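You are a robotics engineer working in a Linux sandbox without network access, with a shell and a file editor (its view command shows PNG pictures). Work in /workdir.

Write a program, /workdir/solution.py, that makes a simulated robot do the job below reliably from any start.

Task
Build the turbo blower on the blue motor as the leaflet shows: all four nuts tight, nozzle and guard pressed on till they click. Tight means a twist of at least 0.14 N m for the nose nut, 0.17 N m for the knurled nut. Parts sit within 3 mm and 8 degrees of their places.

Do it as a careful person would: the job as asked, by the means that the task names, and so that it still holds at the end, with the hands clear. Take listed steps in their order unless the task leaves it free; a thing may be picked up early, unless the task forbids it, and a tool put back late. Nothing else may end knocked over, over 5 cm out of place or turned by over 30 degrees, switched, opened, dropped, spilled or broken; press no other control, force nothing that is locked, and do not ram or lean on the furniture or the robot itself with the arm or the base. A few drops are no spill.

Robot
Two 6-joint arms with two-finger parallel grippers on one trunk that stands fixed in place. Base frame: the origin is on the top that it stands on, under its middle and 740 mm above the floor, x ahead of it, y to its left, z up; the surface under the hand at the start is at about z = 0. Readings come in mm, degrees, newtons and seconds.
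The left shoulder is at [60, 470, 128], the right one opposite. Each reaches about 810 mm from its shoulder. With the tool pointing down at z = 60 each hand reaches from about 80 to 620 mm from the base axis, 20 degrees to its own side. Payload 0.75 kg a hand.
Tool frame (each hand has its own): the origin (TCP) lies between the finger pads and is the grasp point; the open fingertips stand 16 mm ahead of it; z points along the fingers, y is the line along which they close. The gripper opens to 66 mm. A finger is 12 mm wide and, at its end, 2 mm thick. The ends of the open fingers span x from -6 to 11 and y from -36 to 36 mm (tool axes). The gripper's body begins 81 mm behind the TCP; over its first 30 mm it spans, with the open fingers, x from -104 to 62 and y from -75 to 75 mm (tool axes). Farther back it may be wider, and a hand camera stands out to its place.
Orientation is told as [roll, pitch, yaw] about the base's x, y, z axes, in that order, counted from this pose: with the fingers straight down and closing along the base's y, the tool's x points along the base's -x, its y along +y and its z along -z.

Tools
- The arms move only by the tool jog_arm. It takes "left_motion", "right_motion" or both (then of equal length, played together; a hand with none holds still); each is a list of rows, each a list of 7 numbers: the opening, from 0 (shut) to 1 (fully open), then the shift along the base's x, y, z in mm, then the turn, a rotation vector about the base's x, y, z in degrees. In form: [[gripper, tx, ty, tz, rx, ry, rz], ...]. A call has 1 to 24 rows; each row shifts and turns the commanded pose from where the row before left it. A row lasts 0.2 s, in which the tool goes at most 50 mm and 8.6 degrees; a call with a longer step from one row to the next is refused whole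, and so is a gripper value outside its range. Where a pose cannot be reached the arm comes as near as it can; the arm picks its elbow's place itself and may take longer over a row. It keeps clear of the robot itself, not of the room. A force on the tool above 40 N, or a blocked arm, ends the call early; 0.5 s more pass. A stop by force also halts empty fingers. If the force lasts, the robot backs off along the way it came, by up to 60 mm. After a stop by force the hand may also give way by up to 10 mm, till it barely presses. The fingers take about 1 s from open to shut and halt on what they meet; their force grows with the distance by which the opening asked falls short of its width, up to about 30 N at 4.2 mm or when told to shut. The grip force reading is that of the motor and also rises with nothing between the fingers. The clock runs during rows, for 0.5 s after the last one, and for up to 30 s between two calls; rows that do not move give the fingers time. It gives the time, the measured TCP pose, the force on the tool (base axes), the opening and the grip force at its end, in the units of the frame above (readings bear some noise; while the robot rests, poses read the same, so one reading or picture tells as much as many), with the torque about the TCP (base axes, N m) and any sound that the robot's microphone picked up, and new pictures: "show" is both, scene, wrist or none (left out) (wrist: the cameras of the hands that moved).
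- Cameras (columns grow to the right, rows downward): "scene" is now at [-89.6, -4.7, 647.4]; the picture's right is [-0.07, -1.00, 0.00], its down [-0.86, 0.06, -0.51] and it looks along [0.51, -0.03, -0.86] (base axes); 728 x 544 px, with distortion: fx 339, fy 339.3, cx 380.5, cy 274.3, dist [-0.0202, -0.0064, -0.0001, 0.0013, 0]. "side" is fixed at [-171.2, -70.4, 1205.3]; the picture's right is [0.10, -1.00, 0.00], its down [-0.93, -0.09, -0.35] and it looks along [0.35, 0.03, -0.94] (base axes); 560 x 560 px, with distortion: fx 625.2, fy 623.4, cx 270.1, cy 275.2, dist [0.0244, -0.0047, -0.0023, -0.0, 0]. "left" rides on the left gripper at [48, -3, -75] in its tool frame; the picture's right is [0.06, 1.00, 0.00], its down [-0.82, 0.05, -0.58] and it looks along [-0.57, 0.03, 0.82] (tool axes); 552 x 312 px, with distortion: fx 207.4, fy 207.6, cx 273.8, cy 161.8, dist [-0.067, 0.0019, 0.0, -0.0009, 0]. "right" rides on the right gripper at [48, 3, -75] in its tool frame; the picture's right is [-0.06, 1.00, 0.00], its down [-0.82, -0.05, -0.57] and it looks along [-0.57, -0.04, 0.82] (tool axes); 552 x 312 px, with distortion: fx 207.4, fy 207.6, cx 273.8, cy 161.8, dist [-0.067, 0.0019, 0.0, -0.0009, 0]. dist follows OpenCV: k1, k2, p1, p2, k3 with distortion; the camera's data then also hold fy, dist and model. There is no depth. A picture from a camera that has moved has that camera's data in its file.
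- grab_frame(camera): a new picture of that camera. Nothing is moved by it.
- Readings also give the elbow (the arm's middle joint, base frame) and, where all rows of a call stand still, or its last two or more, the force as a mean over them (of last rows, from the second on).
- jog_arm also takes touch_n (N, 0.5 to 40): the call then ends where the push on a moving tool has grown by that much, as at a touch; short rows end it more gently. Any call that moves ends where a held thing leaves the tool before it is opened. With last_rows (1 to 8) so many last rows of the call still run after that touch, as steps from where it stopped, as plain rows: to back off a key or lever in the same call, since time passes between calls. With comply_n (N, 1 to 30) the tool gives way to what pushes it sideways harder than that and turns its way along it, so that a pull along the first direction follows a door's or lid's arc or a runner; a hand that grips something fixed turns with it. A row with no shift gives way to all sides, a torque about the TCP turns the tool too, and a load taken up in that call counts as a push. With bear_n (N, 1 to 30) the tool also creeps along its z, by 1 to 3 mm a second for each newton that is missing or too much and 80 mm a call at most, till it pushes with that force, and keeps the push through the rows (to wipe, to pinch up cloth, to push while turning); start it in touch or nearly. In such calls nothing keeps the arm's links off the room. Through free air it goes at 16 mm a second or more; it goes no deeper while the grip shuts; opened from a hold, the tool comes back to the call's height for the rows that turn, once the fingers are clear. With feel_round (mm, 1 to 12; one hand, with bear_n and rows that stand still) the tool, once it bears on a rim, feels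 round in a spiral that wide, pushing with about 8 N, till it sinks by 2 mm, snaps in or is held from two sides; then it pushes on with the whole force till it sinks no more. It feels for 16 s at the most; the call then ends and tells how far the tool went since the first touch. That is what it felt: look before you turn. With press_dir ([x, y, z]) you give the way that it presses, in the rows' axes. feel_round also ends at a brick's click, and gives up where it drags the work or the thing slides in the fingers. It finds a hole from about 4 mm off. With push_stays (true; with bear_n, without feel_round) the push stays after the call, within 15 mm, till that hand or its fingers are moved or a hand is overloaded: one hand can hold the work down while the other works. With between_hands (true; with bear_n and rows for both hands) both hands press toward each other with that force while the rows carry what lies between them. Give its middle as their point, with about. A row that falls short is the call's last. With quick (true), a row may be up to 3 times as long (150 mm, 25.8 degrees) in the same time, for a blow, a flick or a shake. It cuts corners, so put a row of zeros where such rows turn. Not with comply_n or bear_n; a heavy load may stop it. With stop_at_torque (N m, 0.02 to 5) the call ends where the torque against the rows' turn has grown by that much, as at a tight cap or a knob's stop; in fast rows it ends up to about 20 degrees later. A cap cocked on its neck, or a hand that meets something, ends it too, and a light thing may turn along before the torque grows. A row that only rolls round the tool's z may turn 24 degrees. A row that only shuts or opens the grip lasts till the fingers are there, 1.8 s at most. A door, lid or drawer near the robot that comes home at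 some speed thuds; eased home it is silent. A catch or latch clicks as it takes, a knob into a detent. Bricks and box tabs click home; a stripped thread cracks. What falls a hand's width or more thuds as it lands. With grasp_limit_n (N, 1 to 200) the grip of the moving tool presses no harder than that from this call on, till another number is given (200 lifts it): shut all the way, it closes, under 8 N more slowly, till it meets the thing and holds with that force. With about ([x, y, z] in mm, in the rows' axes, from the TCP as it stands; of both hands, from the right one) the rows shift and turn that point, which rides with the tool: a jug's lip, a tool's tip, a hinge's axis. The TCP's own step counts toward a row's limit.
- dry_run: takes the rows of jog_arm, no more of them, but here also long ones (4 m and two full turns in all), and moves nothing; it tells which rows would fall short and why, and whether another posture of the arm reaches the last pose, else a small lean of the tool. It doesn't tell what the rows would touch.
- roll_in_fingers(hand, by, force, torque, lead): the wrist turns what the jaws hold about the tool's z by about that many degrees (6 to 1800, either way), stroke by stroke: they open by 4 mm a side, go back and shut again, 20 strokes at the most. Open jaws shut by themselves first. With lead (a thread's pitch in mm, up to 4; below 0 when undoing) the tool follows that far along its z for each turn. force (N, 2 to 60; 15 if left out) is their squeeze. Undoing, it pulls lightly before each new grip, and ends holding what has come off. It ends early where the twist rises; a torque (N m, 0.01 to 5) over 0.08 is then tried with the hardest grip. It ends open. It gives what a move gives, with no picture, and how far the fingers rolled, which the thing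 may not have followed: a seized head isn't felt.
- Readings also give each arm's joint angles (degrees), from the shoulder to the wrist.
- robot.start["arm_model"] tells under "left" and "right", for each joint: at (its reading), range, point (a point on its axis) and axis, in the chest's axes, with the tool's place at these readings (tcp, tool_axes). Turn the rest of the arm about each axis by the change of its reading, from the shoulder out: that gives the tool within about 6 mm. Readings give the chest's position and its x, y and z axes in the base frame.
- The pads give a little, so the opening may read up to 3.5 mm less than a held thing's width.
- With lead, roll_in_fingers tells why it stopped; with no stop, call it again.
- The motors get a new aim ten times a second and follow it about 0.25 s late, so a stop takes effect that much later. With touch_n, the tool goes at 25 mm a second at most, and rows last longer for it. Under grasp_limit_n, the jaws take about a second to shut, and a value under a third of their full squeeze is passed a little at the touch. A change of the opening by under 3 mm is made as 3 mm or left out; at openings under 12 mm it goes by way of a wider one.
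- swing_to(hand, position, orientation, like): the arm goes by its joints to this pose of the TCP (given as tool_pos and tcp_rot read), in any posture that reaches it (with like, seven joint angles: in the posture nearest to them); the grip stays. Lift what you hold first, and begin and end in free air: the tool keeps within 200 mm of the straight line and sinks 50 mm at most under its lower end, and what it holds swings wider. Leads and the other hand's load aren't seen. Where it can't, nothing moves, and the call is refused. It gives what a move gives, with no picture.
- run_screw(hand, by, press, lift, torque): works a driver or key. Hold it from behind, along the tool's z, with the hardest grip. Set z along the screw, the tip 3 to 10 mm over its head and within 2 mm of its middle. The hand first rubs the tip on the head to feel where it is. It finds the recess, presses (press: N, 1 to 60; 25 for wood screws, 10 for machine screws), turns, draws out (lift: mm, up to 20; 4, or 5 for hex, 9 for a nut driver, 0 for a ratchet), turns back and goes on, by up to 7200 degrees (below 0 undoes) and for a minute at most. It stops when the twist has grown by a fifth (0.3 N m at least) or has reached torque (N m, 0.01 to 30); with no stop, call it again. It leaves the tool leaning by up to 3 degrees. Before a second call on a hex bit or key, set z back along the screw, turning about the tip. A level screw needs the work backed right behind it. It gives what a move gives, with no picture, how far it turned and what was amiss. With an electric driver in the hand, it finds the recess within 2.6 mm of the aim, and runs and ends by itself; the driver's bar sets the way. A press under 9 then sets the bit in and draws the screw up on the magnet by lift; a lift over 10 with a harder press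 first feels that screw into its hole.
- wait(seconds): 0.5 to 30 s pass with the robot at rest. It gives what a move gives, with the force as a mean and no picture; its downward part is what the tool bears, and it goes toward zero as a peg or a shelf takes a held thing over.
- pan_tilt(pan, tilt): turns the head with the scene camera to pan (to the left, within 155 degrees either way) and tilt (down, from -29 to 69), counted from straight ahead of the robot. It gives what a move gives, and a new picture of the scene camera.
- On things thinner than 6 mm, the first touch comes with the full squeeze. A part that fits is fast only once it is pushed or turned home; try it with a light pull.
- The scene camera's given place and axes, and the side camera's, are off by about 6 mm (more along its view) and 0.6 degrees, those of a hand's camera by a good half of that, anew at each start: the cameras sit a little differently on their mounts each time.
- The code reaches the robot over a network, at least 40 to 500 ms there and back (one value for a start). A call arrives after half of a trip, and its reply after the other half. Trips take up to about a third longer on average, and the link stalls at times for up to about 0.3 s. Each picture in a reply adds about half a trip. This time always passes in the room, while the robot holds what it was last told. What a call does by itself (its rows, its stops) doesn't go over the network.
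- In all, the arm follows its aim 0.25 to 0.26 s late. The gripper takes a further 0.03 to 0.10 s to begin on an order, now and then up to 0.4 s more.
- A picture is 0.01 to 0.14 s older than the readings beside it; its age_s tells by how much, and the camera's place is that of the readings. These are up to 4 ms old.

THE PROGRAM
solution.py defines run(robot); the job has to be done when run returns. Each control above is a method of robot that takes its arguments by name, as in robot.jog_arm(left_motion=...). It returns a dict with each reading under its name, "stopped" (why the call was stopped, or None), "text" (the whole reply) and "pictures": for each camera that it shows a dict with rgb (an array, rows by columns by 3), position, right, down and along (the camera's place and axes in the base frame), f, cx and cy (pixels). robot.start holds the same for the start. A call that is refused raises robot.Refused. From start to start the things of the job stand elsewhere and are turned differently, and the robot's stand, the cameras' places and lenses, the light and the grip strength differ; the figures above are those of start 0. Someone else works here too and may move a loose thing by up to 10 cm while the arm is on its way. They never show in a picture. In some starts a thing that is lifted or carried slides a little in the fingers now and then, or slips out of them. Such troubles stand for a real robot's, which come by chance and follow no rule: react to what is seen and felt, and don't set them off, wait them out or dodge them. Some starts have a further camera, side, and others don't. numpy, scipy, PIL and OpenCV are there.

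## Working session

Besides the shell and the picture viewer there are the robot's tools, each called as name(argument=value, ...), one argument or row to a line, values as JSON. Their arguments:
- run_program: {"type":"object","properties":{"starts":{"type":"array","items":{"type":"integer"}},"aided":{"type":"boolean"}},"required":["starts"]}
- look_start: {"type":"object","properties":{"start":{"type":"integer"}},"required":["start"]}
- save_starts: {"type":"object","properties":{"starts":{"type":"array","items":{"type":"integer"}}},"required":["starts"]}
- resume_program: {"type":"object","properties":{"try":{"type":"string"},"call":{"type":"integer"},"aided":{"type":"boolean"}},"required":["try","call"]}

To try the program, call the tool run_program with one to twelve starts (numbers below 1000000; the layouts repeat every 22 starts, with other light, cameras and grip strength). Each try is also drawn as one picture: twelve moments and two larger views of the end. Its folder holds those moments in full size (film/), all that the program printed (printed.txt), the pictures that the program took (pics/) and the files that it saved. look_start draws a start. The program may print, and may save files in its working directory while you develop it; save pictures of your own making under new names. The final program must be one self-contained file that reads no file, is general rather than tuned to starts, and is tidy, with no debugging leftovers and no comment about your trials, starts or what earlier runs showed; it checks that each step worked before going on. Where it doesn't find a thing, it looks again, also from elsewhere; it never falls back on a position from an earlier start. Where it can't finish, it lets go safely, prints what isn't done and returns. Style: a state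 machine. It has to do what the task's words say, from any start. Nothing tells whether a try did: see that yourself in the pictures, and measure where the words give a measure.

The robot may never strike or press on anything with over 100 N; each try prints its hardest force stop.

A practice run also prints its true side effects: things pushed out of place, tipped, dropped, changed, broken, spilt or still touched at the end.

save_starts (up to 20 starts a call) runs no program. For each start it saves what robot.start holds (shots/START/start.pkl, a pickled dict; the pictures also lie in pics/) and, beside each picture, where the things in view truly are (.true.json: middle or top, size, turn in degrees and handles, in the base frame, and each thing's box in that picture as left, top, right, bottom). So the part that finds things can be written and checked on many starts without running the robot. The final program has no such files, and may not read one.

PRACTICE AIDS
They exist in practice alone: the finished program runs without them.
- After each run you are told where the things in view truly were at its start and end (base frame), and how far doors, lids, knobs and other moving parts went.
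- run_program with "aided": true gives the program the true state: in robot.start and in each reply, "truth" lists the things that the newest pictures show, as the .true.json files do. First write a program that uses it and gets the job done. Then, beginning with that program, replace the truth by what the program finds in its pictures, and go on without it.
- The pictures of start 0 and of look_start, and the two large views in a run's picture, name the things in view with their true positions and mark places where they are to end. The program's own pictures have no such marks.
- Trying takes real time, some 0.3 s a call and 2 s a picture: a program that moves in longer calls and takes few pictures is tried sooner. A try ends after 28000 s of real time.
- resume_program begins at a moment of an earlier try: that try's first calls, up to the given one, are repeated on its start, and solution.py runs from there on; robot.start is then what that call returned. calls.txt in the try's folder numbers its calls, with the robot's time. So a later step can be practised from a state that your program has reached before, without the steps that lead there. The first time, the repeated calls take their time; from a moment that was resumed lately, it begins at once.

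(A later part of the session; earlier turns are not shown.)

```bash
cd /workdir && cat src/f_room.py src/g_cal.py src/k_look.py
```

```text
# ---------------------------------------------------------------- the room and the ways through it

def solid(points):
    """The upright cylinder or box round these points: x, y, the way of a side, half sides, radius, bottom, top."""
    flat = points[:, :2].astype(np.float32)
    middle, sides, angle = cv2.minAreaRect(flat)
    centre, radius = cv2.minEnclosingCircle(flat)
    heights = points[:, 2].min(), points[:, 2].max()
    if np.pi * radius ** 2 < sides[0] * sides[1]:
        return [*centre, 1, 0, 0, 0, radius, *heights]
    return [*middle, *spokes(angle)[:2], sides[0] / 2, sides[1] / 2, 0, *heights]


def distances(solids, points):
    """From each point to each solid; negative inside."""
    x, y, cos, sin, half_x, half_y, radius, bottom, top = solids.T.astype(np.float32)
    points = points.astype(np.float32)[..., None]
    dx, dy = points[..., 0, :] - x, points[..., 1, :] - y
    a, b = np.abs(dx * cos + dy * sin) - half_x, np.abs(dy * cos - dx * sin) - half_y
    flat = np.hypot(np.maximum(a, 0), np.maximum(b, 0)) + np.minimum(np.maximum(a, b), 0) - radius
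    rise = np.maximum(bottom - points[..., 2, :], points[..., 2, :] - top)
    return np.hypot(np.maximum(flat, 0), np.maximum(rise, 0)) + np.minimum(np.maximum(flat, rise), 0)


def hand_balls(opening):
    """Balls (x, y, z, radius) that fill the hand, in the tool's frame."""
    finger = [((0, 3.5, 7), 1.2, 14.5, 1.6), ((-2, 3, 8), 3.3, 8, 2.7), ((-3.5, 7), 5.8, 0, 4.4), ((-6, 7), 8.5, -10, 6.3),
              ((-11, 7), 12, -22, 8.5), ((-16, 9), 15.5, -36, 10), ((-19, 0, 17), 17, -50, 11.5), ((-12, 8), 17, -64, 12)]
    balls = [(x, side * (opening / 2 + y), z, radius) for xs, y, z, radius in finger for x in xs for side in (-1, 1)]
    balls += [(x, y, -87, 17) for x in (-13, 13) for y in (-62, -41, -20, 0, 20, 41, 62)]
    balls += [(48, 0, -79, 12), (33, 0, -82, 6), (-88, -10, -110, 25), (-88, 10, -110, 25), (-50, 0, -118, 14),
              (0, 0, -120, 35), (0, 0, -160, 38), (0, 0, -200, 38)]
    return np.array(balls, float)


def load_balls(kind, hold):
    """Points all over a held part, as balls without a radius."""
    points = np.concatenate([np.concatenate([hull, hull[::2] - (hull[::2] - hull.mean(0)) * (0.55, 0.55, 0)])
                             for hull in kind.hulls])
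    return np.c_[carry(hold, points), np.zeros(len(points))]


def placed(frames, balls):
    return np.einsum("...ij,nj->...ni", frames[..., :3, :3], balls[:, :3]) + frames[..., None, :3, 3]


def gaps(solids, frames, balls):
    """For each pose of these balls, the least room that they have; the fingers' ends may come close to the bench."""
    centres = placed(frames, balls)
    gap = (centres[..., 2] - balls[:, 3] + 7 * (balls[:, 3] < 5)).min(-1)
    if centres.size and len(solids):
        low, high = centres.reshape(-1, 3).min(0), centres.reshape(-1, 3).max(0)
        near = solids[distances(solids, (low + high) / 2) < norm(high - low) / 2 + 50]
        if len(near):
            gap = np.minimum(gap, (distances(near, centres).min(-1) - balls[:, 3]).min(-1))
    return gap


ROBOT_HULLS = [drum(56, 0, 30)] + [drum(34, z, z + 100) - (0.2 * z + 10, 0, 0) for z in range(0, 700, 100)] + [
    hull + (*shoulder[:2], 0) for shoulder in SHOULDERS.values()
    for hull in (drum(110, 0, 22), drum(68, 0, 170), block((-200, 0), (-62, 62), (0, 80)))]
MOTOR_HULLS = [drum(PLATE_RADIUS + 0.5, -13, 0), drum(64, -PLATE_HEIGHT, -13),
               block((-86, 86), (-86, 86), (-PLATE_HEIGHT, 12 - PLATE_HEIGHT))]
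SPIKE_HULLS = [drum(4, 0, SHAFT_TOP)] + [carry(stud, drum(4.5, 0, STUD_TOP)) for stud in STUDS]


class Room:
    """What is known to stand on the bench."""

    def __init__(self):
        self.motor = None
        self.furniture = []
        self.loose, self.built = [], []

    def motor_hulls(self):
        return [carry(self.motor, hull) for hull in MOTOR_HULLS + SPIKE_HULLS]

    def solids(self, without=None):
        hulls = ROBOT_HULLS + self.furniture + self.motor_hulls()
        hulls += [hull for thing in self.loose + self.built if thing is not without for hull in thing.hulls]
        return np.array([solid(hull) for hull in hulls])


class Blocked(Exception):
    """There is no way to do what was planned."""


def raised(arm, joints, level):
    """The same posture with the tool at this level or above, drawn in if the arm would be stretched."""
    tool = arm.tool_at(joints)
    if tool[2, 3] >= level:
        return joints
    tool = shift(z=level - tool[2, 3]) @ tool
    wrist = tool[:3, 3] - HAND * tool[:3, 2] - SHOULDERS[arm.side]
    excess = norm(wrist[:2]) - np.sqrt(max(595 ** 2 - wrist[2] ** 2, 1))
    return np.clip(arm.solve(shift(*-max(excess, 0) * unit(wrist[:2])) @ tool), JOINT_LOW, JOINT_HIGH)


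def spaced(arm, corners, pace):
    """Joint angles along straight lines through the corners, one set to a row, starting and ending gently."""
    fine = np.concatenate([np.linspace(a, b, 24) for a, b in zip(corners, corners[1:])])
    tools = arm.tool_at(fine)
    turns = np.degrees(Rotation.from_matrix(tools[1:, :3, :3] @ np.swapaxes(tools[:-1, :3, :3], 1, 2)).magnitude())
    steps = np.maximum(norm(np.diff(tools[:, :3, 3], axis=0)), np.maximum(5.4 * turns, 4 * np.abs(np.diff(fine, axis=0)).max(1)))
    way = np.r_[0, np.cumsum(steps + 1e-6)]
    marks = [0.0]
    while marks[-1] < way[-1]:
        marks.append(marks[-1] + min(pace, 14 + 0.8 * marks[-1], 8 + 0.4 * (way[-1] - marks[-1])))
    return np.stack([np.interp(np.array(marks) * way[-1] / marks[-1], way, angles) for angles in fine.T], 1)


def route(arm, solids, goal, balls, margin=22.0):
    """The lowest way to these joint angles that keeps the margin, or near its ends as much of it as there is."""
    start = arm.goal - arm.trim
    best, most = None, -np.inf
    for level in (0, 70, 110, 150, 190, 230, 270, 320):
        corners = [start, raised(arm, start, level), raised(arm, goal, level), goal]
        path = spaced(arm, corners, 12)
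        elbow, wrist, tools = chain(arm.side, path + arm.offsets)
        forearm = elbow + (wrist - elbow) * np.linspace(0.1, 0.9, 5)[:, None, None]
        gap = np.minimum(gaps(solids, tools, balls), distances(solids, forearm).min((0, 2)) - 36)
        from_ends = [norm(tools[:, :3, 3] - tools[end, :3, 3]) for end in (0, -1)]
        needed = np.minimum(margin, np.minimum(gap[0] + 0.1 * from_ends[0], gap[-1] + 0.1 * from_ends[1]) - 3)
        spare = (gap - needed).min()
        if spare > most and (spare >= 0 or gap.min() > min(gap[0], gap[-1], 6) - 2):
            best, most = corners, spare
        if spare >= 0:
            break
    if best is None:
        raise Blocked("no clear way for the %s arm" % arm.side)
    return spaced(arm, best, 40)[1:]
# ---------------------------------------------------------------- finding the motor, and the arms' errors by it

def grid_of(half, step):
    marks = np.arange(-(half // step), half // step + 1) * step
    return np.stack([*np.meshgrid(marks, marks), np.zeros((len(marks),) * 2)], -1).reshape(-1, 3)


def shifted(frame, offsets):
    frames = np.repeat(frame[None], len(offsets), 0)
    frames[:, :3, 3] += offsets
    return frames


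def find_plate(view, guess, half, depths=(0,)):
    """The motor's slotted plate within so many mm of a guess: first its rim, then its slots, then both together."""
    frames = shifted(guess, np.concatenate([grid_of(half, 3) + depth * UP for depth in depths]))
    scores = edge_scores(view, Edges.circle(PLATE_RADIUS, 0, GREY, 14), frames)
    best = Fit(guess)
    for _ in range(4):
        rim = frames[scores.argmax()]
        scores[norm(frames[:, :3, 3] - rim[:3, 3]) < 9] = -1
        turned = np.concatenate([shifted(rim @ pose(rz(yaw)), grid_of(6, 2)) for yaw in range(-24, 25, 2)])
        start = turned[edge_scores(view, SLOT_EDGES[::3], turned).argmax()]
        fit = fit_shape(view, PLATE, start, PLATE_SPREAD, (6, 6, 5, 4, 3, 2, 1.5, 1.5))
        best = max(best, fit, key=lambda f: f.share)
        if best.share > 0.85:
            break
    return best


PLATE_SPREAD = np.array([8, 8, 12, 4, 4, 4])
MOUNT_SPREAD = np.array([3, 3, 3, 0.4, 0.4, 0.4])
ARM_SPREAD = np.r_[np.full(6, 2.0), MOUNT_SPREAD]


def weighting(information, spread, floor):
    """The matrix that scales a pose's error by how well a fit has told it."""
    covariance = np.linalg.inv(information + 0.01 * np.eye(6)) * np.outer(spread, spread) + np.diag(np.square(floor))
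    return np.linalg.cholesky(np.linalg.inv(covariance)).T


class Calibration:
    """The joints' zero errors, the cameras' seats and the motor's place, from views of the plate and the fingers."""

    def __init__(self, arms, room):
        self.arms, self.room = arms, room
        self.first_guess = untwist(room.motor)[[0, 1, 5]]
        self.unknowns = np.zeros(27)  # per arm six joints and six for the camera, then the motor's x, y and yaw
        self.plates, self.fingers = [], []

    def unpack(self, unknowns, arm):
        own = unknowns[12 * self.arms.index(arm):][:12] * ARM_SPREAD
        x, y, yaw = self.first_guess + unknowns[24:] * (8, 8, 2)
        return own[:6], arm.nominal_mount @ twist(own[6:]), pose(rz(yaw), (x, y, PLATE_HEIGHT))

    def plate_errors(self, unknowns, arm, joints, seen):
        offsets, mount, motor = self.unpack(unknowns, arm)
        errors = inv(motor) @ forward(arm.side, joints + offsets) @ mount @ seen
        return np.c_[errors[:, :3, 3], Rotation.from_matrix(errors[:, :3, :3]).as_rotvec(degrees=True)]

    def residuals(self, unknowns):
        parts = [unknowns]
        for arm in self.arms:
            own = [entry[1:] for entry in self.plates if entry[0] is arm]
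            if own:
                joints, seen, weights = map(np.array, zip(*own))
                parts.append(np.einsum("nij,nj->ni", weights, self.plate_errors(unknowns, arm, joints, seen)).ravel())
        for arm, seat, weight in self.fingers:
            parts.append(weight @ untwist(inv(self.unpack(unknowns, arm)[1]) @ seat))
        return np.concatenate(parts)

    def solve(self):
        self.unknowns = least_squares(self.residuals, self.unknowns, 3)
        for arm in self.arms:
            arm.offsets, arm.mount, self.room.motor = self.unpack(self.unknowns, arm)

    def add_plate(self, arm, view):
        known = sum(entry[0] is arm for entry in self.plates)
        fit = find_plate(view, self.room.motor, *((18,) if known > 2 else (66, (-24, -12, 0, 12, 24))))
        if fit.share < 0.7 or fit.count < 90:
            return False
        weight = weighting(fit.information, PLATE_SPREAD, (0.15, 0.15, 0.15, 0.06, 0.06, 0.04))
        self.plates.append((arm, view.joints, inv(view.pose) @ fit.pose, weight))
        self.solve()
        return True

    def add_fingers(self, arm, views):
        """In the mean of several pictures only the fingers are sharp, and they show where the camera sits."""
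        view = copy.copy(views[0])
        view.colour, view.pose = np.mean([v.colour for v in views], 0), np.eye(4)
        fingers = Drawing(finger_edges(arm.width).moved(inv(arm.mount)))
        fit = fit_shape(view, fingers, np.eye(4), MOUNT_SPREAD, (8, 7, 6, 5, 4, 3, 2, 1.5), covered=0 * view.covered)
        if fit.share > 0.6:
            weight = weighting(fit.information, MOUNT_SPREAD, (0.12, 0.12, 0.12, 0.01, 0.01, 0.01))
            self.fingers.append((arm, arm.mount @ inv(fit.pose), weight))
            self.solve()

    def viewpoints(self, arm, count):
        """Postures that see the whole plate and tell the most, the first of them from well above it."""
        random = np.random.default_rng(0)
        size = 6000
        yaw, pitch, roll = random.uniform((-150, -50, -35), (150, 65, 35), (size, 3)).T
        tools = np.tile(np.eye(4), (size, 1, 1))
        tools[:, :3, :3] = about(2, yaw) @ about(1, pitch) @ about(0, roll) @ DOWN
        sight = np.c_[random.uniform((-0.7, -0.45), (0.7, -0.2), (size, 2)), np.ones(size)]
        distance = random.uniform(170, 380, size)
        spot = carry(arm.mount, unit(sight) * distance[:, None])
        tools[:, :3, 3] = self.room.motor[:3, 3] - np.einsum("nij,nj->ni", tools[:, :3, :3], spot)
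        cameras = tools @ arm.mount
        steep = unit(cameras[:, :3, 3] - self.room.motor[:3, 3])[:, 2]
        keep = (arm.strain(tools) < 0.5) & (steep > 0.7) & (tools[:, 1, 3] * np.sign(SHOULDERS[arm.side][1]) > -150)
        keep[keep] = gaps(self.room.solids(), tools[keep], hand_balls(FULL_OPENING)) > 45
        lens = arm.view(self.room.start)
        seen = np.linalg.inv(cameras[keep]) @ self.room.motor
        whole = lens.shows(lens.lens(placed(seen, PLATE.fixed.points[::5]))).mean(1) > 0.72
        joints, seen = arm.solve(tools[keep][whole]), seen[whole]
        distance, steep, height = distance[keep][whole], steep[keep][whole], tools[keep][whole][:, 2, 3]
        slopes = np.stack([self.plate_errors(self.unknowns + 1e-3 * e, arm, joints, seen) for e in np.eye(27)], -1) / 1e-3
        slopes /= np.outer(0.5 + (distance / 250) ** 2 / 2, (0.2, 0.2, 0.3, 0.12, 0.12, 0.06))[..., None]
        chosen, information = [], np.eye(27)
        for turn_number in range(count):
            gain = np.linalg.slogdet(information + np.swapaxes(slopes, 1, 2) @ slopes)[1]
            gain[chosen] = 0
            chosen.append((gain if turn_number else steep + np.minimum(height, 290) / 300).argmax())
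            information = information + slopes[chosen[-1]].T @ slopes[chosen[-1]]
        tour = chosen[:1]
        while len(tour) < count:
            tour.append(min(set(chosen) - set(tour), key=lambda i: norm(joints[i] - joints[tour[-1]])))
        return arm.tool_at(joints[tour])
# ---------------------------------------------------------------- a close look at one part

def sharpen(view, kind, frame, doubt, covered=None):
    """Fit a part that rests on the bench, within so many mm of a guess."""
    turning = not kind.round or frame[2, 2] < 0.9
    middle = shift(*carry(frame, kind.middle))
    starts = []
    for yaw in (-12, -6, 0, 6, 12) if turning else (0,):
        turned = middle @ pose(rz(yaw)) @ inv(middle) @ frame
        edges = kind.shape.edges(carry(inv(turned), view.pose[:3, 3]))
        frames = shifted(turned, grid_of(doubt, 1.5))
        scores = edge_scores(view, edges[::len(edges.points) // 70 + 1], frames, covered)
        starts.append((scores.max(), frames[scores.argmax()]))
    start = max(starts, key=lambda entry: entry[0])[1]
    spread = spread_about(shift(*carry(start, kind.middle)), start, (2, 2, 0.4, 0.2, 0.2, 6 if turning else 0.01))
    return fit_shape(view, kind.shape, start, spread, (4, 3, 2, 1.5, 1.5), covered)


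def in_hand(view, kind, hold):
    """Fit a part that the fingers hold; they hide nothing of what lies between them."""
    guess = view.tool @ hold
    between = view.cover([carry(guess, kind.hulls[0])], 3, onto=0 * view.covered)
    spread = spread_about(view.tool @ shift(3, 0, 14), guess, (1, 0.5, 0.4, 0.7, 0.7, 2))
    return fit_shape(view, kind.shape, guess, spread, (6, 5, 4, 3, 2, 1.5, 1.5), view.covered & ~between)
```

```bash
cd /workdir && cat src/h_plan.py
```

```text
# ---------------------------------------------------------------- the leaflet's steps, and how to hold each part

def tipped(back, tilt, height):
    """A vane's pose in its slot's frame, its thin end drawn back from the slot's, tipped down and at this height."""
    return shift(back - 15, 0, height) @ pose(ry(-tilt)) @ shift(15)


class Step:
    """One part to fit. seats: its poses on the motor, of which any free one will do. It first meets the motor
    `entry` mm above its seat, and the fingers can bring it down to `lowest` mm above it."""

    def __init__(self, kind, seats, entry, lowest=0.0, twist_needed=0.0, clicks=False):
        self.kind, self.seats, self.entry, self.lowest = kind, seats, entry, lowest
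        self.twist_needed, self.clicks = twist_needed, clicks
        self.lead_in = tipped(8, 7, entry + 5) if kind is VANE else shift(z=entry + 5)


def on_shaft(kind, height, **options):
    return Step(kind, [shift(z=height)], SHAFT_TOP - height, **options)


NUT_SEAT, NOZZLE_SEAT, GUARD_SEAT = CASING_SEAT + np.array([LUG_TOP, INLET_TOP - 9, INLET_TOP + 19])
STEPS = ([on_shaft(BEARING, -34.5, lowest=6), on_shaft(COLLAR, -12.5)]
         + [Step(VANE, [slot @ shift(z=-6.5) for slot in SLOTS], 6.5)] * 7
         + [on_shaft(IMPELLER, 3.2), on_shaft(SLEEVE, 48), on_shaft(NOSE_NUT, 62.8, twist_needed=0.14),
            on_shaft(CASING, CASING_SEAT)]
         + [Step(KNURLED_NUT, [stud @ shift(z=NUT_SEAT) for stud in STUDS], STUD_TOP - NUT_SEAT, twist_needed=0.17)] * 3
         + [Step(NOZZLE, [shift(z=NOZZLE_SEAT)], 9, clicks=True), Step(GUARD, [shift(z=GUARD_SEAT)], 7, clicks=True)])
BACK_OFF = 55.0
TURNS = np.array([pose(rz(angle)) for angle in range(0, 360, 15)])


class Grips:
    """The ways to hold a kind of part, as the tool's poses in its frame. The tool comes from one of its sides,
    slanting about the line along which the fingers close, and in a tight place also rolled."""

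    def __init__(self, kind):
        nut = kind in (NOSE_NUT, KNURLED_NUT)
        sides = [a + b for a in range(0, 360, 90) for b in (-20, 0, 20)] if kind is VANE else range(0, 360, 15)
        steepest = 140 if len(kind.rests) > 1 else 50
        slants = sorted([*range(-steepest, steepest + 1, 10), -5, 5])
        rolls = (-24, -12, 0, 12, 24) if kind.width < 40 else (0,)
        self.side, self.slant, self.roll = np.reshape(np.meshgrid(sides, slants, rolls), (3, -1))
        askew = np.abs(wrap(4 * self.side) / 4) * (kind is VANE)
        self.lengthwise = (kind is VANE) & (np.abs(np.sin(np.radians(self.side))) > 0.7)
        self.widths = np.where(self.lengthwise, 30, kind.width + askew / 4)
        self.plain = (self.roll == 0) & (askew == 0)
        self.fitting = self.plain & ~self.lengthwise & (np.abs(self.slant) <= (10 if nut else 40))
        self.risk = (self.roll / 12) ** 2 + askew / 10 * (1 + 3 * self.lengthwise) + self.lengthwise
        wide = kind.points[norm(kind.points[:, :2]) > self.widths.max() / 2 + 3]
        shelf = wide[:, 2].max() + 3.5 if len(wide) else -9
        dip = 5 * np.abs(np.sin(np.radians(self.slant))) + kind.width / 2 * np.abs(np.sin(np.radians(self.roll)))
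        self.tools = np.tile(np.eye(4), (len(self.side), 1, 1))
        self.tools[:, :3, :3] = about(2, self.side) @ about(1, self.slant) @ about(0, self.roll) @ DOWN
        self.tools[:, 2, 3] = np.maximum(kind.tips + 2, shelf + dip)
        self.risk[self.tools[:, 2, 3] > kind.height - 2] = np.inf
        self.tools = self.tools @ shift(0 if nut else -3, 0, -14)


GRIPS = {kind: Grips(kind) for kind in KINDS}


def opening_for(width):
    return min(width + 12, FULL_OPENING)


def tilt_of(tools):
    return np.degrees(np.arccos(np.clip(-tools[..., 2, 2], -1, 1)))


def tightness(gap):
    return np.where(gap > 0.8, 4 * np.clip(1 - gap / 9, 0, 1) ** 2, np.inf)


def off_the_bench(tools, width):
    """The same poses, raised as far as needed to keep the fingertips' corners just over the bench."""
    corners = block((-1.6, 8.5), (-width / 2 - 1, width / 2 + 1), (16,))
    tools = tools.copy()
    tools[..., 2, 3] += np.maximum(0.2 - placed(tools, corners)[..., 2].min(-1), 0)
    return tools


def reach_costs(arm, solids, tools, opening, outside=None):
    """How awkward it is to work in each of these poses and to come straight from a pose outside; infinite if impossible."""
    outside = tools @ shift(z=-BACK_OFF) if outside is None else outside
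    costs = np.where(tilt_of(tools) < 62, (tilt_of(tools) / 35) ** 2, np.inf)
    away = lambda share: (tools + share * (outside - tools))[np.isfinite(costs)]
    for share, weight in ((0, 1), (1, 0.5)):
        if np.isfinite(costs).any():
            costs[np.isfinite(costs)] += weight * arm.strain(away(share))
    gap = np.min([gaps(solids, away(share), hand_balls(opening)) for share in (0, 0.15, 0.35, 0.6, 1)], 0)
    costs[np.isfinite(costs)] += tightness(gap)
    return costs


def stances(kind, frame):
    """The poses that describe a part as it lies: a reversible one may count either end as its top."""
    other = frame @ pose(rx(180), kind.height * UP)
    return [stance for stance in (frame, other)[:1 + kind.reversible] if stance[2, 2] > -0.7]


class Choice:
    """An arm, its tool's pose and the part's pose that goes with it."""

    def __init__(self, cost=np.inf, arm=None, tool=None, part=None, width=0.0, seat=None):
        self.cost, self.arm, self.tool, self.part, self.width, self.seat = cost, arm, tool, part, width, seat

    def __lt__(self, other):
        return self.cost < other.cost


class Planner:
    """Chooses how to take a loose part, and where to put it: into a seat, or onto the bench to be taken anew."""

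    def __init__(self, arms, room, step, seats, thing):
        self.arms, self.step, self.kind, self.thing = arms, step, step.kind, thing
        self.solids = room.solids(without=thing)
        self.seats = [(seat, room.motor @ seat) for seat in seats]
        self.grips = grips = GRIPS[self.kind]
        self.fitting = {arm: np.full(len(grips.tools), np.inf) for arm in arms}
        for arm, fitting in self.fitting.items():
            fitting[grips.fitting] = np.min([self.seat_costs(arm, frame, grips.tools[grips.fitting])
                                             for _, frame in self.seats], 0)
            for slant in set(grips.slant) if self.kind.round else ():
                fitting[grips.fitting & (grips.slant == slant)] = fitting[grips.slant == slant].min()
        self.detour = min(fitting.min() for fitting in self.fitting.values()) + 2 + 2 * thing.moves

    def seat_costs(self, arm, parts, tools):
        """parts: poses of the seated part; tools: poses of the tool in the part's frame."""
        lift = max(self.step.lowest, 9 - self.kind.tips - self.step.seats[0][2, 3])
        return 2 * reach_costs(arm, self.solids, shift(z=lift) @ parts @ tools, self.kind.width + 3,
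                               shift(z=7) @ parts @ self.step.lead_in @ tools)

    def grip(self, frame, arms=None, plain=False):
        grips, choices = self.grips, [Choice()]
        standing = (tilt_of(grips.tools) / 35) ** 2 + tightness(gaps([], grips.tools, hand_balls(30)))
        standing = np.where(tilt_of(grips.tools) < 62, standing, 9).clip(0, 9)
        for arm, stance, width in itertools.product(arms or self.arms, stances(self.kind, frame), set(grips.widths)):
            tools = stance @ grips.tools
            level = np.abs(tools[:, 2, 1]) < np.sin(np.radians(np.abs(grips.roll) + 9))
            these = np.flatnonzero((grips.widths == width) & level & (grips.plain if plain else ~grips.plain))
            tools = off_the_bench(tools[these], width)
            costs = (reach_costs(arm, self.solids, tools, opening_for(width))
                     + (grips.risk + np.minimum(self.fitting[arm], self.detour + standing))[these])
            if len(costs):
                choices.append(Choice(costs.min(), arm, tools[costs.argmin()], stance, width))
        return min(choices)

    def take(self):
        choice = self.grip(self.thing.pose, plain=True)
        return choice if choice.cost < self.detour + 1 else min(choice, self.grip(self.thing.pose))

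    def into_seat(self, arm, hold):
        choices = [Choice()]
        slant = tilt_of(inv(hold))
        lengthwise = self.kind is VANE and abs(hold[1, 0]) > 0.5
        if slant < (14 if self.step.twist_needed else 46) and not lengthwise:
            for seat, frame in self.seats:
                parts = frame @ (TURNS if self.kind.round else TURNS[:1])
                costs = self.seat_costs(arm, parts, inv(hold))
                choices.append(Choice(costs.min(), arm, parts[costs.argmin()] @ inv(hold), parts[costs.argmin()], seat=seat))
        return min(choices)

    def free_spots(self, arm):
        """Places on the bench with room for the part and the fingers, well apart, the most handy first."""
        spots = grid_of(450, 15) + (300, 0, 0)
        spots = spots[(spots[:, 0] > 60) & (spots[:, 0] < 460)]
        room = distances(self.solids, spots[:, None] + np.outer((5, 40, 75), UP)).min((1, 2)) - self.kind.radius
        spots, room = spots[room > 12], room[room > 12]
        far = {other: norm(spots[:, :2] - SHOULDERS[other.side][:2]) for other in self.arms}
        stretch = {other: np.clip((d - 430) / 110, 0, None) ** 2 + np.clip((280 - d) / 60, 0, None) ** 2
                   for other, d in far.items()}
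        worry = (stretch[arm] + np.min([stretch[other] + min(self.fitting[other].min(), 20) for other in self.arms], 0)
                 + 4 * np.clip(1 - room / 80, 0, 1) ** 2 + norm(spots - arm.tool[:3, 3]) / 600)
        chosen = []
        for spot in spots[np.argsort(worry)]:
            if all(norm(spot - other) > 45 for other in chosen):
                chosen.append(spot)
                yield spot

    def onto_bench(self, arm, hold, width):
        choices = [Choice()]
        for number, spot in enumerate(self.free_spots(arm)):
            for rest in self.kind.rests:
                parts = shift(*spot) @ TURNS @ self.kind.resting(rest)
                if self.kind.round and rest is not UPRIGHT:
                    parts = parts @ pose(rz(bearing_of(-hold[1, :2]) + 90))
                    parts = np.concatenate([parts, parts @ pose(rz(180))])
                tools = parts @ inv(hold)
                costs = reach_costs(arm, self.solids, tools, opening_for(width))
                for i in np.argsort(costs)[:1 if self.kind.round and rest is UPRIGHT else 6]:
                    if np.isfinite(costs[i]):
                        choices.append(Choice(costs[i] + self.grip(parts[i], plain=True).cost, arm, tools[i], parts[i]))
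                if np.isfinite(min(choices).cost):
                    break
            if number >= (2 if np.isfinite(min(choices).cost) else 12):
                break
        return min(choices)

    def put(self, arm, hold, width):
        choice = self.into_seat(arm, hold)
        if choice.cost > self.detour + 0.5:
            aside = self.onto_bench(arm, hold, width)
            aside.cost += 2 + 2 * self.thing.moves
            choice = min(choice, aside)
        return choice
```

```bash
cd /workdir && cat src/m_build.py; cat build.py devlog.py devtruth.py devexp.py devtail.py exp1.py u.py dv.py col1.py
```

```text
# ---------------------------------------------------------------- the job

class State(enum.Enum):
    SURVEY, CALIBRATE, NEXT, SEARCH, APPROACH, GRASP, CARRY, SET_DOWN, INSERT, TIGHTEN, PRESS, RELEASE, FINISH, DONE = range(14)


STROKE_END, PITCH = 160.0, 1.1
PARKED = {side: pose(DOWN, (290, shoulder[1], 290)) for side, shoulder in SHOULDERS.items()}


class Builder:
    """The state machine; each state is the method of its name and returns the next state."""

    def __init__(self, robot):
        self.robot = robot
        self.arms = [Arm(robot, side) for side in SHOULDERS]
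        self.room = Room()
        self.room.start = robot.start
        self.state = State.SURVEY
        self.steps, self.filled = list(STEPS), []
        self.arm = self.thing = self.choice = self.hold = None
        self.width = 0.0

    def run(self):
        while self.state is not State.DONE:
            self.state = getattr(self, self.state.name.lower())()

    @property
    def step(self):
        return self.steps[0]

    def planner(self, thing):
        seats = [seat for seat in self.step.seats if not any(np.allclose(seat[:2], taken[:2]) for kind, taken in self.filled
                                                              if kind is thing.kind)]
        return Planner(self.arms, self.room, self.step, seats, thing)

    def go(self, arm, tool, opening=None, margin=22.0, look=False):
        """Bring a hand to a pose through free air, the other one out of its way first."""
        for other in self.arms:
            if other is not arm and abs(other.tool[1, 3]) < 400 and tool is not PARKED[arm.side]:
                self.go(other, PARKED[other.side], FULL_OPENING)
        if not arm.aim_known:
            arm.fix_aim()
        holding = self.hold is not None and arm is self.arm
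        balls = hand_balls(max(arm.width, opening or 0))
        if holding:
            balls = np.concatenate([balls, load_balls(self.thing.kind, self.hold)])
        path = route(arm, self.room.solids(without=self.thing if holding else None), arm.solve(tool), balls, margin)
        arm.trim, arm.opening = np.zeros(6), arm.opening if opening is None else opening
        return arm.follow(path, rest=2, look=look)

    def calibrate(self):
        calibration = Calibration(self.arms, self.room)
        for arm in self.arms:
            calibration.add_plate(arm, arm.view(self.robot.start))
            views = []
            for tool in calibration.viewpoints(arm, 10):
                views.append(self.go(arm, tool, margin=40, look=True))
                calibration.add_plate(arm, views[-1])
            calibration.add_fingers(arm, views)
        self.calibration = calibration
        return State.NEXT

    def next(self):
        if not self.steps:
            return State.FINISH
        things = [thing for thing in self.room.loose if thing.kind is self.step.kind]
        if not things:
            return State.SEARCH
        self.thing = min(things, key=lambda thing: self.planner(thing).take().cost)
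        return State.APPROACH

    def approach(self):
        thing = self.thing
        choice = self.choice = self.planner(thing).take()
        self.arm = choice.arm
        view = self.go(self.arm, choice.tool @ shift(z=-BACK_OFF), opening_for(choice.width), look=True)
        fit = sharpen(view, thing.kind, choice.part, thing.doubt)
        moved = untwist(inv(choice.part) @ fit.pose)
        thing.pose, thing.doubt = fit.pose, 3
        if norm(moved[:3]) > 6 or norm(moved[3:]) > 8:
            return State.APPROACH
        choice.tool, choice.part = fit.pose @ inv(choice.part) @ choice.tool, fit.pose
        return State.GRASP

    def grasp(self):
        arm, choice, kind = self.arm, self.choice, self.thing.kind
        tips = np.array([3, 0, 14.0])
        near = choice.tool @ shift(z=-(kind.height - kind.tips + 6))
        arm.slide(near)
        arm.settle(near, tips, 1.8, 4)
        arm.slide(choice.tool, 6)
        arm.settle(choice.tool, tips, 1.5, 1.5)
        arm.grip(0, 14 if kind is BEARING else 200)
        hold = inv(arm.tool) @ choice.part
        hold[1, 3] -= carry(hold, (kind.tips + 2) * UP)[1]
        lifted = shift(z=5) @ arm.tool_at(arm.goal - arm.trim)
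        arm.slide(lifted, 3, rest=0)
        view = arm.slide(lifted @ shift(z=5 - BACK_OFF), look=True)
        fit = in_hand(view, kind, hold)
        self.hold, self.width = inv(view.tool) @ fit.pose, choice.width
        return State.CARRY

    def carry(self):
        arm = self.arm
        choice = self.choice = self.planner(self.thing).put(arm, self.hold, self.width)
        outside = shift(z=18) if choice.seat is None else self.step.lead_in
        view = self.go(arm, shift(z=7) @ choice.part @ outside @ inv(self.hold), look=True)
        self.hold = inv(view.tool) @ in_hand(view, self.thing.kind, self.hold).pose
        choice.tool = choice.part @ inv(self.hold)
        return State.SET_DOWN if choice.seat is None else State.INSERT

    def set_down(self):
        arm, choice = self.arm, self.choice
        foot = self.hold[:3, 3]
        arm.slide(shift(z=4) @ choice.tool, 8)
        arm.settle(shift(z=4) @ choice.tool, foot, 2.0, 1.0)
        arm.slide(shift(z=-1.5) @ choice.tool, 2)
        arm.grip(opening_for(self.width))
        self.thing.pose = shift(*(carry(arm.tool, foot) - choice.part[:3, 3]) * (1, 1, 0)) @ choice.part
        self.thing.moves += 1
        self.hold = None
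        arm.slide(arm.tool @ shift(z=-BACK_OFF))
        return State.APPROACH

    def height(self):
        """How far the held part is above its seat."""
        return (self.arm.tool @ self.hold)[2, 3] - self.choice.part[2, 3]

    def insert(self):
        arm, step = self.arm, self.step
        above = lambda height: shift(z=height) @ self.choice.tool
        foot = self.hold[:3, 3]
        lead_in = self.choice.part @ step.lead_in @ inv(self.hold)
        arm.slide(lead_in, 5)
        arm.settle(lead_in, foot, 1.0 if step.kind is VANE else 0.7, 3.5)
        if step.kind is VANE:
            for back, tilt, height in ((8, 7, 1), (-4, 7, 0), (-3, 0, -3), (0, 0, -3)):
                arm.slide(self.choice.part @ tipped(back, tilt, height) @ inv(self.hold), 2.5)
            return State.RELEASE
        arm.slide(above(step.entry - 7), 2)
        if self.height() > step.entry - 2.5:
            arm.send([arm.row()] * 3, bear_n=4, feel_round=3, press_dir=[0, 0, -1])
        if step.twist_needed:
            return State.TIGHTEN
        if self.height() > step.lowest + 1:
            arm.slide(above(step.lowest - 3), 5)
        return State.PRESS if step.clicks else State.RELEASE

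    def regrip(self, height):
        """Let go of a nut that is this high over its seat, wind the wrist back and take the nut again."""
        arm, kind = self.arm, self.thing.kind
        pads = np.array([1.0, 0, 14])
        arm.grip(kind.width + 9)
        arm.roll(-STROKE_END - arm.rolled)
        tool = pose(self.choice.tool[:3, :3])
        tool = tool @ pose(rz(bearing_of((inv(tool) @ arm.tool)[:, 0])))
        tool = shift(*carry(self.choice.part, (height + kind.tips + 2) * UP) - carry(tool, pads)) @ tool
        arm.settle(tool, pads, 1.6, 2.2, tries=4)
        arm.relax()
        arm.grip(0)

    def tighten(self):
        """Run a nut down by long strokes of the wrist, then turn it by short ones till the fingers slip on it."""
        arm = self.arm
        height, seated, proofs = self.height(), False, 0
        for _ in range(18):
            self.regrip(height)
            before = arm.rolled
            if seated:
                twists = []
                for _ in range(3):
                    arm.roll(15, 8)
                    twists.append(arm.twist)
                print('twists', twists)
                seated = np.median(twists) >= self.step.twist_needed
                proofs += seated
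                if proofs == 2:
                    return State.RELEASE
            else:
                try:
                    arm.roll(STROKE_END - arm.rolled, stop_at_torque=0.1)
                except Halted:
                    seated = True
                print('twist', arm.twist, arm.rolled)
            height = max(height - PITCH * (arm.rolled - before) / 360, 0)

    def press(self):
        """Push a part home till it snaps: the guard by its knob, the nozzle with the fingers wedged in its mouth."""
        arm, seat = self.arm, self.choice.part
        if self.thing.kind is NOZZLE and not arm.snapped:
            arm.grip(FULL_OPENING)
            tool = pose(arm.tool[:3, :3])
            tool = shift(*carry(seat, (NOZZLE.height - 2) * UP) - carry(tool, (2, 0, 16))) @ tool
            arm.slide(shift(z=14) @ tool, 6)
            arm.grip(40)
            arm.slide(tool, 4)
            arm.settle(tool, np.array([2, 0, 16]), 1.5, 3)
            self.hold = inv(shift(z=-7) @ tool) @ seat
        for force in (8, 14, 19, 24, 28, 30):
            if not arm.snapped or 1:
                arm.send([arm.row()] * 8, bear_n=force, press_dir=[0, 0, -1], look=True)
        return State.RELEASE

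    def release(self):
        arm, step = self.arm, self.step
        arm.grip(min(self.width + 8, FULL_OPENING))
        rise = max(step.entry + 12, step.kind.height - step.kind.tips + 8) - self.height()
        self.hold = None
        arm.slide(shift(z=rise) @ arm.tool_at(arm.goal - arm.trim), 8, look=True)
        self.thing.pose = self.choice.part
        self.room.loose.remove(self.thing)
        self.room.built.append(self.thing)
        self.filled.append((step.kind, self.choice.seat))
        self.steps.pop(0)
        return State.NEXT

    def finish(self):
        for arm in self.arms:
            self.go(arm, PARKED[arm.side], FULL_OPENING)
        return State.DONE
import sys,glob,json,os
# usage: build.py final | build.py [k=v ...]
src='\n\n'.join(open(f).read().strip('\n')+'\n' for f in sorted(glob.glob('/workdir/src/*.py')))
if sys.argv[1:]==['final']: open('/workdir/solution.py','w').write(src); sys.exit()
cfg={}
for a in sys.argv[1:]:
    k,v=a.split('=',1); cfg[k]=int(v) if v.lstrip('-').isdigit() else v
if 'from' in cfg:
    from u import rundir
    n,call=cfg['from'].split(':'); d=rundir(n); f=sorted(glob.glob(d+'/ck_%04d_*.pkl'%int(call)),key=os.path.getmtime)[0 if cfg.get('first',1) else -1]; cfg['ckpt']=f; cfg['call']=int(call); print(f)
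parts=[src]+[open('/workdir/'+f).read() for f in('devlog.py','devtruth.py')]+['CFG=%r\n'%cfg,open('/workdir/'+cfg.get('exp','devexp')+'.py').read(),open('/workdir/devtail.py').read()]
open('/workdir/solution.py','w').write('\n'.join(parts)); compile('\n'.join(parts),'solution.py','exec')
import pickle as _pk, os as _os, time as _tm, glob as _gl
class Logged:
    def __init__(s,robot):
        s._r=robot; s.Refused=robot.Refused; s._f=open('log.pkl','wb'); s._seen=set(); s.n=0
        s.start=robot.start; s._put('start',{},robot.start,0)
    def _put(s,name,kw,r,dt):
        new=sorted(set(_gl.glob('pics/*.png'))-s._seen); s._seen|=set(new)
        d=dict(r); P={}
        for c,p in (r.get('pictures') or {}).items():
            f=[x for x in new if x.endswith('_'+c+'.png')]
            P[c]={k:v for k,v in p.items() if k!='rgb'}; P[c]['file']=f[-1] if f else None; p['file']=P[c]['file']
        d['pictures']=P
        _pk.dump(dict(n=s.n,name=name,kw=kw,r=d,dt=dt),s._f); s._f.flush()
    def note(s,tag,**kw):
        _pk.dump(dict(n=s.n,name='note',tag=tag,kw=kw),s._f); s._f.flush()
    def __getattr__(s,name):
        def call(**kw):
            t=_tm.time(); r=getattr(s._r,name)(**kw); s.n+=1; s._put(name,kw,r,_tm.time()-t); return r
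        return call
TRUE_NAMES={'foil bearing':BEARING,'thrust collar':COLLAR,'small impeller':IMPELLER,'spacer sleeve':SLEEVE,'diffuser vane':VANE,'scroll casing':CASING,'nose nut':NOSE_NUT,'knurled nut':KNURLED_NUT,'inlet nozzle':NOZZLE,'inlet guard':GUARD}
def true_thing(t):
    k=TRUE_NAMES[t['name']]; x,y,z=t['centre']; yaw=t['yaw']
    if k is CASING: x,y=t['handles'][0][:2]; yaw+=90
    if t['tilt']>45 and t['tilt']<135: R=rz(yaw)@k.rests[-1]
    else: R=rz(yaw)
    T=k.resting(R,x,y); T[2,3]+=t['foot_top_z'][0] if t['foot_top_z'][0]>3 or t['foot_top_z'][0]<-3 else 0
    return Thing(k,T,3)
class Dev(Builder):
    def stop(s): return len(s.steps)<=CFG.get('until',-1) or s.state.name in CFG.get('stop','')
    def survey(s):
        v=View(s.robot.start['pictures']['scene']); f=find_plate(v,shift(310,0,PLATE_HEIGHT),170); p=v.on_level(v.pixels(f.pose[:3,3]),PLATE_HEIGHT)[0]
        s.room.motor=shift(*p); s.room.furniture=[block((495,650),(-50,420),(0,290)),block((355,405),(p[1]+160,p[1]+410),(0,10))]
        seen={}
        for t in s.robot.start['truth']: seen[t['name'],tuple(t['centre'])]=t
        s.room.loose=[true_thing(t) for t in seen.values()]+[Thing(NOZZLE,shift(256,-451,0),15),Thing(GUARD,shift(515,-434,0),15)]
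        for t in s.room.loose: t.doubt=max(t.doubt,8)
        return State.CALIBRATE
import pickle, traceback, io, os, time
np.set_printoptions(precision=2,suppress=True,linewidth=200)
_G=globals()
def _named():
    d={}
    for k,v in list(_G.items()):
        if isinstance(v,type) and v.__module__==_G.get('__name__') or isinstance(v,Kind): d[id(v)]=('g',k)
    for i,s in enumerate(STEPS): d.setdefault(id(s),('s',i))
    for s in State: d[id(s)]=('e',s.name)
    return d
class _P(pickle.Pickler):
    def persistent_id(s,o):
        if o is s.robot: return ('r',0)
        if o is s.start: return ('start',0)
        if isinstance(o,View): return ('none',0)
        return s.names.get(id(o))
class _U(pickle.Unpickler):
    def persistent_load(s,p):
        return {'g':lambda:_G[p[1]],'s':lambda:STEPS[p[1]],'e':lambda:State[p[1]],'r':lambda:s.robot,'start':lambda:s.robot.start,'none':lambda:None}[p[0]]()
def dump_state(b,f):
    for a in b.arms: a.reply={k:v for k,v in a.reply.items() if k!='pictures'}
    with open(f,'wb') as h: p=_P(h); p.robot=b.robot; p.start=b.room.start if hasattr(b.room,'start') else b.robot.start; p.names=_named(); p.dump({k:v for k,v in b.__dict__.items() if not callable(v) or k=='robot'})
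def load_state(b,f):
    with open(f,'rb') as h: u=_U(h); u.robot=b.robot; b.__dict__.update(u.load())
LOG=None
_view_init=View.__init__
def _vi(s,p): _view_init(s,p); s.pic={k:v for k,v in p.items() if k!='rgb'}
View.__init__=_vi
def _logged_fit(name):
    f=_G[name]
    def g(view,kind,*a,**k):
        r=f(view,kind,*a,**k)
        if LOG: LOG.note('fit',fn=name,kind=kind.name,pic=view.pic,cam=view.pose,tool=getattr(view,'tool',None),pose=r.pose,share=r.share,count=r.count,args=[x for x in a if np.size(x)<100],covered=np.packbits(view.covered))
        print('   %s %s share %.2f n %d'%(name,kind.name,r.share,r.count),untwist(inv(a[0])@(inv(view.tool)@r.pose if name=='in_hand' else r.pose)))
        return r
    _G[name]=g
for _n in ('sharpen','in_hand'): _logged_fit(_n)
_send=Arm.send
def _s(arm,rows,look=False,**o):
    try: return _send(arm,rows,look,**o)
    finally:
        b=BUILDER; extra=''
        if b.hold is not None and b.arm is arm and b.choice is not None and b.state.name not in('GRASP',): extra='rel %s'%untwist(inv(b.choice.part)@arm.tool@b.hold)
        elif b.state.name=='GRASP': extra='rel %s'%untwist(inv(b.choice.tool)@arm.tool)
        r=arm.reply; t=r['text']; snd=[l for l in t.split('\n') if any(w in l.lower() for w in('sound','heard','felt','feel','click'))]
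        if b.thing is not None and b.state.name in('TIGHTEN','PRESS','RELEASE','INSERT') and look:
            extra+=' TRUE %s'%[(x['foot_top_z'],x['centre'][:2],x['yaw'],x['tilt']) for x in r.get('truth',[]) if TRUE_NAMES.get(x['name']) is b.thing.kind and norm(np.array(x['centre'][:2])-b.choice.part[:2,3])<25]
        print('     #%d %s rows %d w %.1f gf %.0f F %s %s %s %s'%(LOG.n,arm.side[0],len(rows),arm.width,r[arm.side+'_grip_force'],np.round(r[arm.side+'_contact_force']),extra,o or '',(r['stopped'] or '').replace('; the commanded pose is now the measured one','')[:150]),*[x for x in snd if 'stopped' not in x],r.get('the %s tool went since the first touch'%arm.side,''))
Arm.send=_s
def run(robot):
    global LOG,BUILDER
    import sys
    out=sys.stdout; sys.stdout=open('trace.txt','w',buffering=1)
    LOG=robot=Logged(robot); b=BUILDER=Dev.__new__(Dev)
    if CFG.get('ckpt'):
        b.robot=robot; load_state(b,CFG['ckpt']); robot.n=CFG['call']
        for a in b.arms: a.snapped=getattr(a,'snapped',False); a.read(robot.start)
    else: b.__init__(robot)
    try:
        while b.state is not State.DONE:
            dump_state(b,'ck_%04d_%s.pkl'%(robot.n,b.state.name)); t=time.process_time()
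            print('#%d %s %s left %d'%(robot.n,b.state.name,b.step.kind.name if b.steps else '',len(b.steps)))
            if b.stop(): break
            b.state=b.one() if hasattr(b,'one') else getattr(b,b.state.name.lower())()
    except Exception:
        traceback.print_exc(file=sys.stdout); traceback.print_exc(limit=-2,file=out)
    sys.stdout=out; print('end',b.state.name,'left',len(b.steps),'calls',robot.n)
exec(open('/workdir/devexp.py').read())
class Dev(Dev):
    def tell(s):
        r=s.arm.reply; print('        ',[(t['centre'],t['foot_top_z'],t['tilt']) for t in r.get('truth',[]) if TRUE_NAMES.get(t['name']) is s.thing.kind],{k:v for k,v in r.items() if not k.startswith(('left','right','chest','head','truth','text','pictures','stopped'))})
    def press(s):
        a=s.arm
        for n in (8,14,20,30):
            a.send([a.row()]*8,bear_n=n,press_dir=[0,0,-1],look=True); s.tell()
        return State.RELEASE
import pickle, json, numpy as np, cv2, glob, os
from PIL import Image
def load(s): return pickle.load(open(f'/workdir/shots/{s}/start.pkl','rb'))
def truth(s):
    T={}
    for f in glob.glob(f'/workdir/shots/{s}/pics/*.true.json'):
        for t in json.load(open(f))['things']:
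            T[(t['name'],tuple(t['centre']))]=t
    return list(T.values())
def save(name,im): Image.fromarray(np.ascontiguousarray(im).astype(np.uint8)).save('/workdir/v/'+name+'.png')
def up(im,k): return cv2.resize(im,None,fx=k,fy=k,interpolation=cv2.INTER_CUBIC)
def grid(ims,n):
    h=max(i.shape[0] for i in ims); w=max(i.shape[1] for i in ims)
    r=(len(ims)+n-1)//n
    G=np.zeros((h*r,w*n,3),np.uint8)
    for k,i in enumerate(ims):
        G[k//n*h:k//n*h+i.shape[0],k%n*w:k%n*w+i.shape[1]]=i
    return G
def cam_K(p): return np.array([[p['f'],0,p['cx']],[0,p['fy'],p['cy']],[0,0,1.]])
def cam_R(p): return np.array([p['right'],p['down'],p['along']],float).T
def pproj(p,X):
    X=np.atleast_2d(np.array(X,float)); Y=(X-np.array(p['position']))@cam_R(p)
    return cv2.projectPoints(Y,np.zeros(3),np.zeros(3),cam_K(p),np.array(p['dist'],float))[0][:,0]
def pback(p,uv,z=0):
    n=cv2.undistortPoints(np.array(uv,float).reshape(-1,1,2),cam_K(p),np.array(p['dist'],float))[:,0]
    d=np.c_[n,np.ones(len(n))]@cam_R(p).T; o=np.array(p['position'])
    return o+d*((z-o[2])/d[:,2])[:,None]
def topview(p,z,x0,x1,y0,y1,res):
    xs=np.arange(x1,x0,-res); ys=np.arange(y1,y0,-res)
    X,Y=np.meshgrid(xs,ys,indexing='ij')
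    uv=pproj(p,np.c_[X.ravel(),Y.ravel(),np.full(X.size,z)]).reshape(*X.shape,2).astype(np.float32)
    return cv2.remap(p['rgb'],uv[...,0],uv[...,1],cv2.INTER_CUBIC)
def loadpic(f):
    p=json.load(open(f+'.json')); p['rgb']=np.array(Image.open(f+'.png').convert('RGB')); return p
def rundir(n):
    if isinstance(n,str) and '_' in n:
        a,b=n.split('_'); return sorted(glob.glob(f'/workdir/runs/{int(a):03d}_start{b}')+glob.glob(f'/workdir/runs/{int(a):03d}_start{b}_*'))[0]
    return sorted(glob.glob(f'/workdir/runs/{int(n):03d}_*'))[0]
def getlog(n):
    d=rundir(n); L=[]
    with open(d+'/log.pkl','rb') as f:
        while True:
            try: L.append(pickle.load(f))
            except Exception: break
    for e in L:
        if 'r' in e:
            for p in e['r']['pictures'].values():
                if p['file']: p['file']=d+'/'+p['file']
    return L
def rgb(p):
    if 'rgb' not in p: p['rgb']=np.array(Image.open(p['file']).convert('RGB'))
    return p['rgb']
import glob as _g
from ef import *
import ef as _ef
for _f in sorted(_g.glob('/workdir/src/[a-y]_*.py')): exec(compile(open(_f).read(),_f,'exec'))
def mkview(p): rgb(p); return View(p)
def overlay(v,items,k=4,pad=12,box=None,covered=None):
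    im=up((np.clip(v.colour,0,1)*255).astype(np.uint8),k); A=[]
    for shape,T in items:
        tc=inv(v.pose)@T; e=shape.edges(inv(tc)[:3,3]); at,n=e.in_picture(v,tc); ok=v.shows(at,covered); A.append(at)
        if ok.sum():
            o,f=find_steps(v,at,n,e.cue,1.5); good=f&(abs(o)<.8)
            draw(im,at[ok&good],k,(0,255,255),1); draw(im,at[ok&~good],k,(255,0,255),1)
    if box is None:
        A=np.vstack(A); box=[*(A.min(0)-pad),*(A.max(0)+pad)]
    b=np.clip(np.array(box),0,[v.colour.shape[1]-1,v.colour.shape[0]-1]*2).astype(int)*k
    return im[b[1]:max(b[3],b[1]+4),b[0]:max(b[2],b[0]+4)]
def fitsize(im,w,h):
    s=min(w/im.shape[1],h/im.shape[0]); return cv2.resize(im,(max(1,int(im.shape[1]*s)),max(1,int(im.shape[0]*s))),interpolation=cv2.INTER_AREA if s<1 else cv2.INTER_CUBIC)
def search_xy(v,shape,T,half,step,covered=None,yaws=(0,)):
    a=np.arange(-half,half+.01,step); best=(-9,None)
    for y in yaws:
        U=T.copy(); U[:3,:3]=rz(y)@T[:3,:3]; e=shape.edges(carry(inv(U),v.pose[:3,3])); e=e[::max(1,len(e.points)//70)]
        F=np.array([shift(x,y)@U for x in a for y in a]); s=edge_scores(v,e,F,covered)
        if s.max()>best[0]: best=(s.max(),F[s.argmax()])
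    return best
from dv import *
import json,collections
def feats(v):
    c=cv2.GaussianBlur(v.colour,(0,0),.6); g=(c[...,1]>1.1*c[...,0])&(c[...,1]>c[...,2])&(c[...,1]>.15)
    t=np.median(c[g],0); lg=np.log((c+.03)/(t+.03)); return lg[...,0]-lg[...,1],lg[...,2]-lg[...,1],lg[...,1],t
def boxes(s,cam):
    return json.load(open(glob.glob(f'shots/{s}/pics/*{cam}.true.json')[0]))['things']
if __name__=='__main__':
    col={'foil bearing':(255,255,0),'knurled nut':(255,200,120),'diffuser vane':(255,100,0),'nose nut':(255,0,255),'thrust collar':(80,80,255),'small impeller':(255,255,255),'spacer sleeve':(0,255,255),'scroll casing':(160,160,160),'inlet guard':(0,255,0),'inlet nozzle':(0,0,255)}
    A=np.zeros((700,800,3),np.uint8); B=A.copy(); tiles=collections.defaultdict(list); rng=np.random.default_rng(0)
    for s in range(40):
        for cam in('scene','left','right'):
            p=load(s)['pictures'][cam]; v=View(p); u,w,l,t=feats(v)
            for th in boxes(s,cam):
                if th['name'] not in col: continue
                x0,y0,x1,y1=th['box']; x0=max(x0,0);y0=max(y0,0)
                U,W,L=[a[y0:y1,x0:x1].ravel() for a in(u,w,l)]
                if len(U)<9: continue
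                if cam!='scene': tiles[th['name']].append(cv2.resize(p['rgb'][max(y0-3,0):y1+3,max(x0-3,0):x1+3],(80,80),interpolation=cv2.INTER_CUBIC))
                for i in rng.integers(len(U),size=12 if 'vane' in th['name'] else 50):
                    cv2.circle(A,(int(100+U[i]*330),int(200-W[i]*330)),0,col[th['name']]); cv2.circle(B,(int(100+U[i]*330),int(200-L[i]*200)),0,col[th['name']])
    for M in(A,B):
        for k in range(0,9): cv2.line(M,(100+int(k*.25*330),0),(100+int(k*.25*330),8),(255,255,255))
        for k in range(-2,7): cv2.line(M,(0,200+int(k*.25*330)),(8,200+int(k*.25*330)),(255,255,255))
    rows=[np.hstack((tiles[k][::max(1,len(tiles[k])//20)]+[np.zeros((80,80,3),np.uint8)]*20)[:20]) for k in('foil bearing','knurled nut','spacer sleeve','thrust collar','small impeller','nose nut','diffuser vane')]
    save('a',np.vstack([np.hstack([A,B])]+rows))
```

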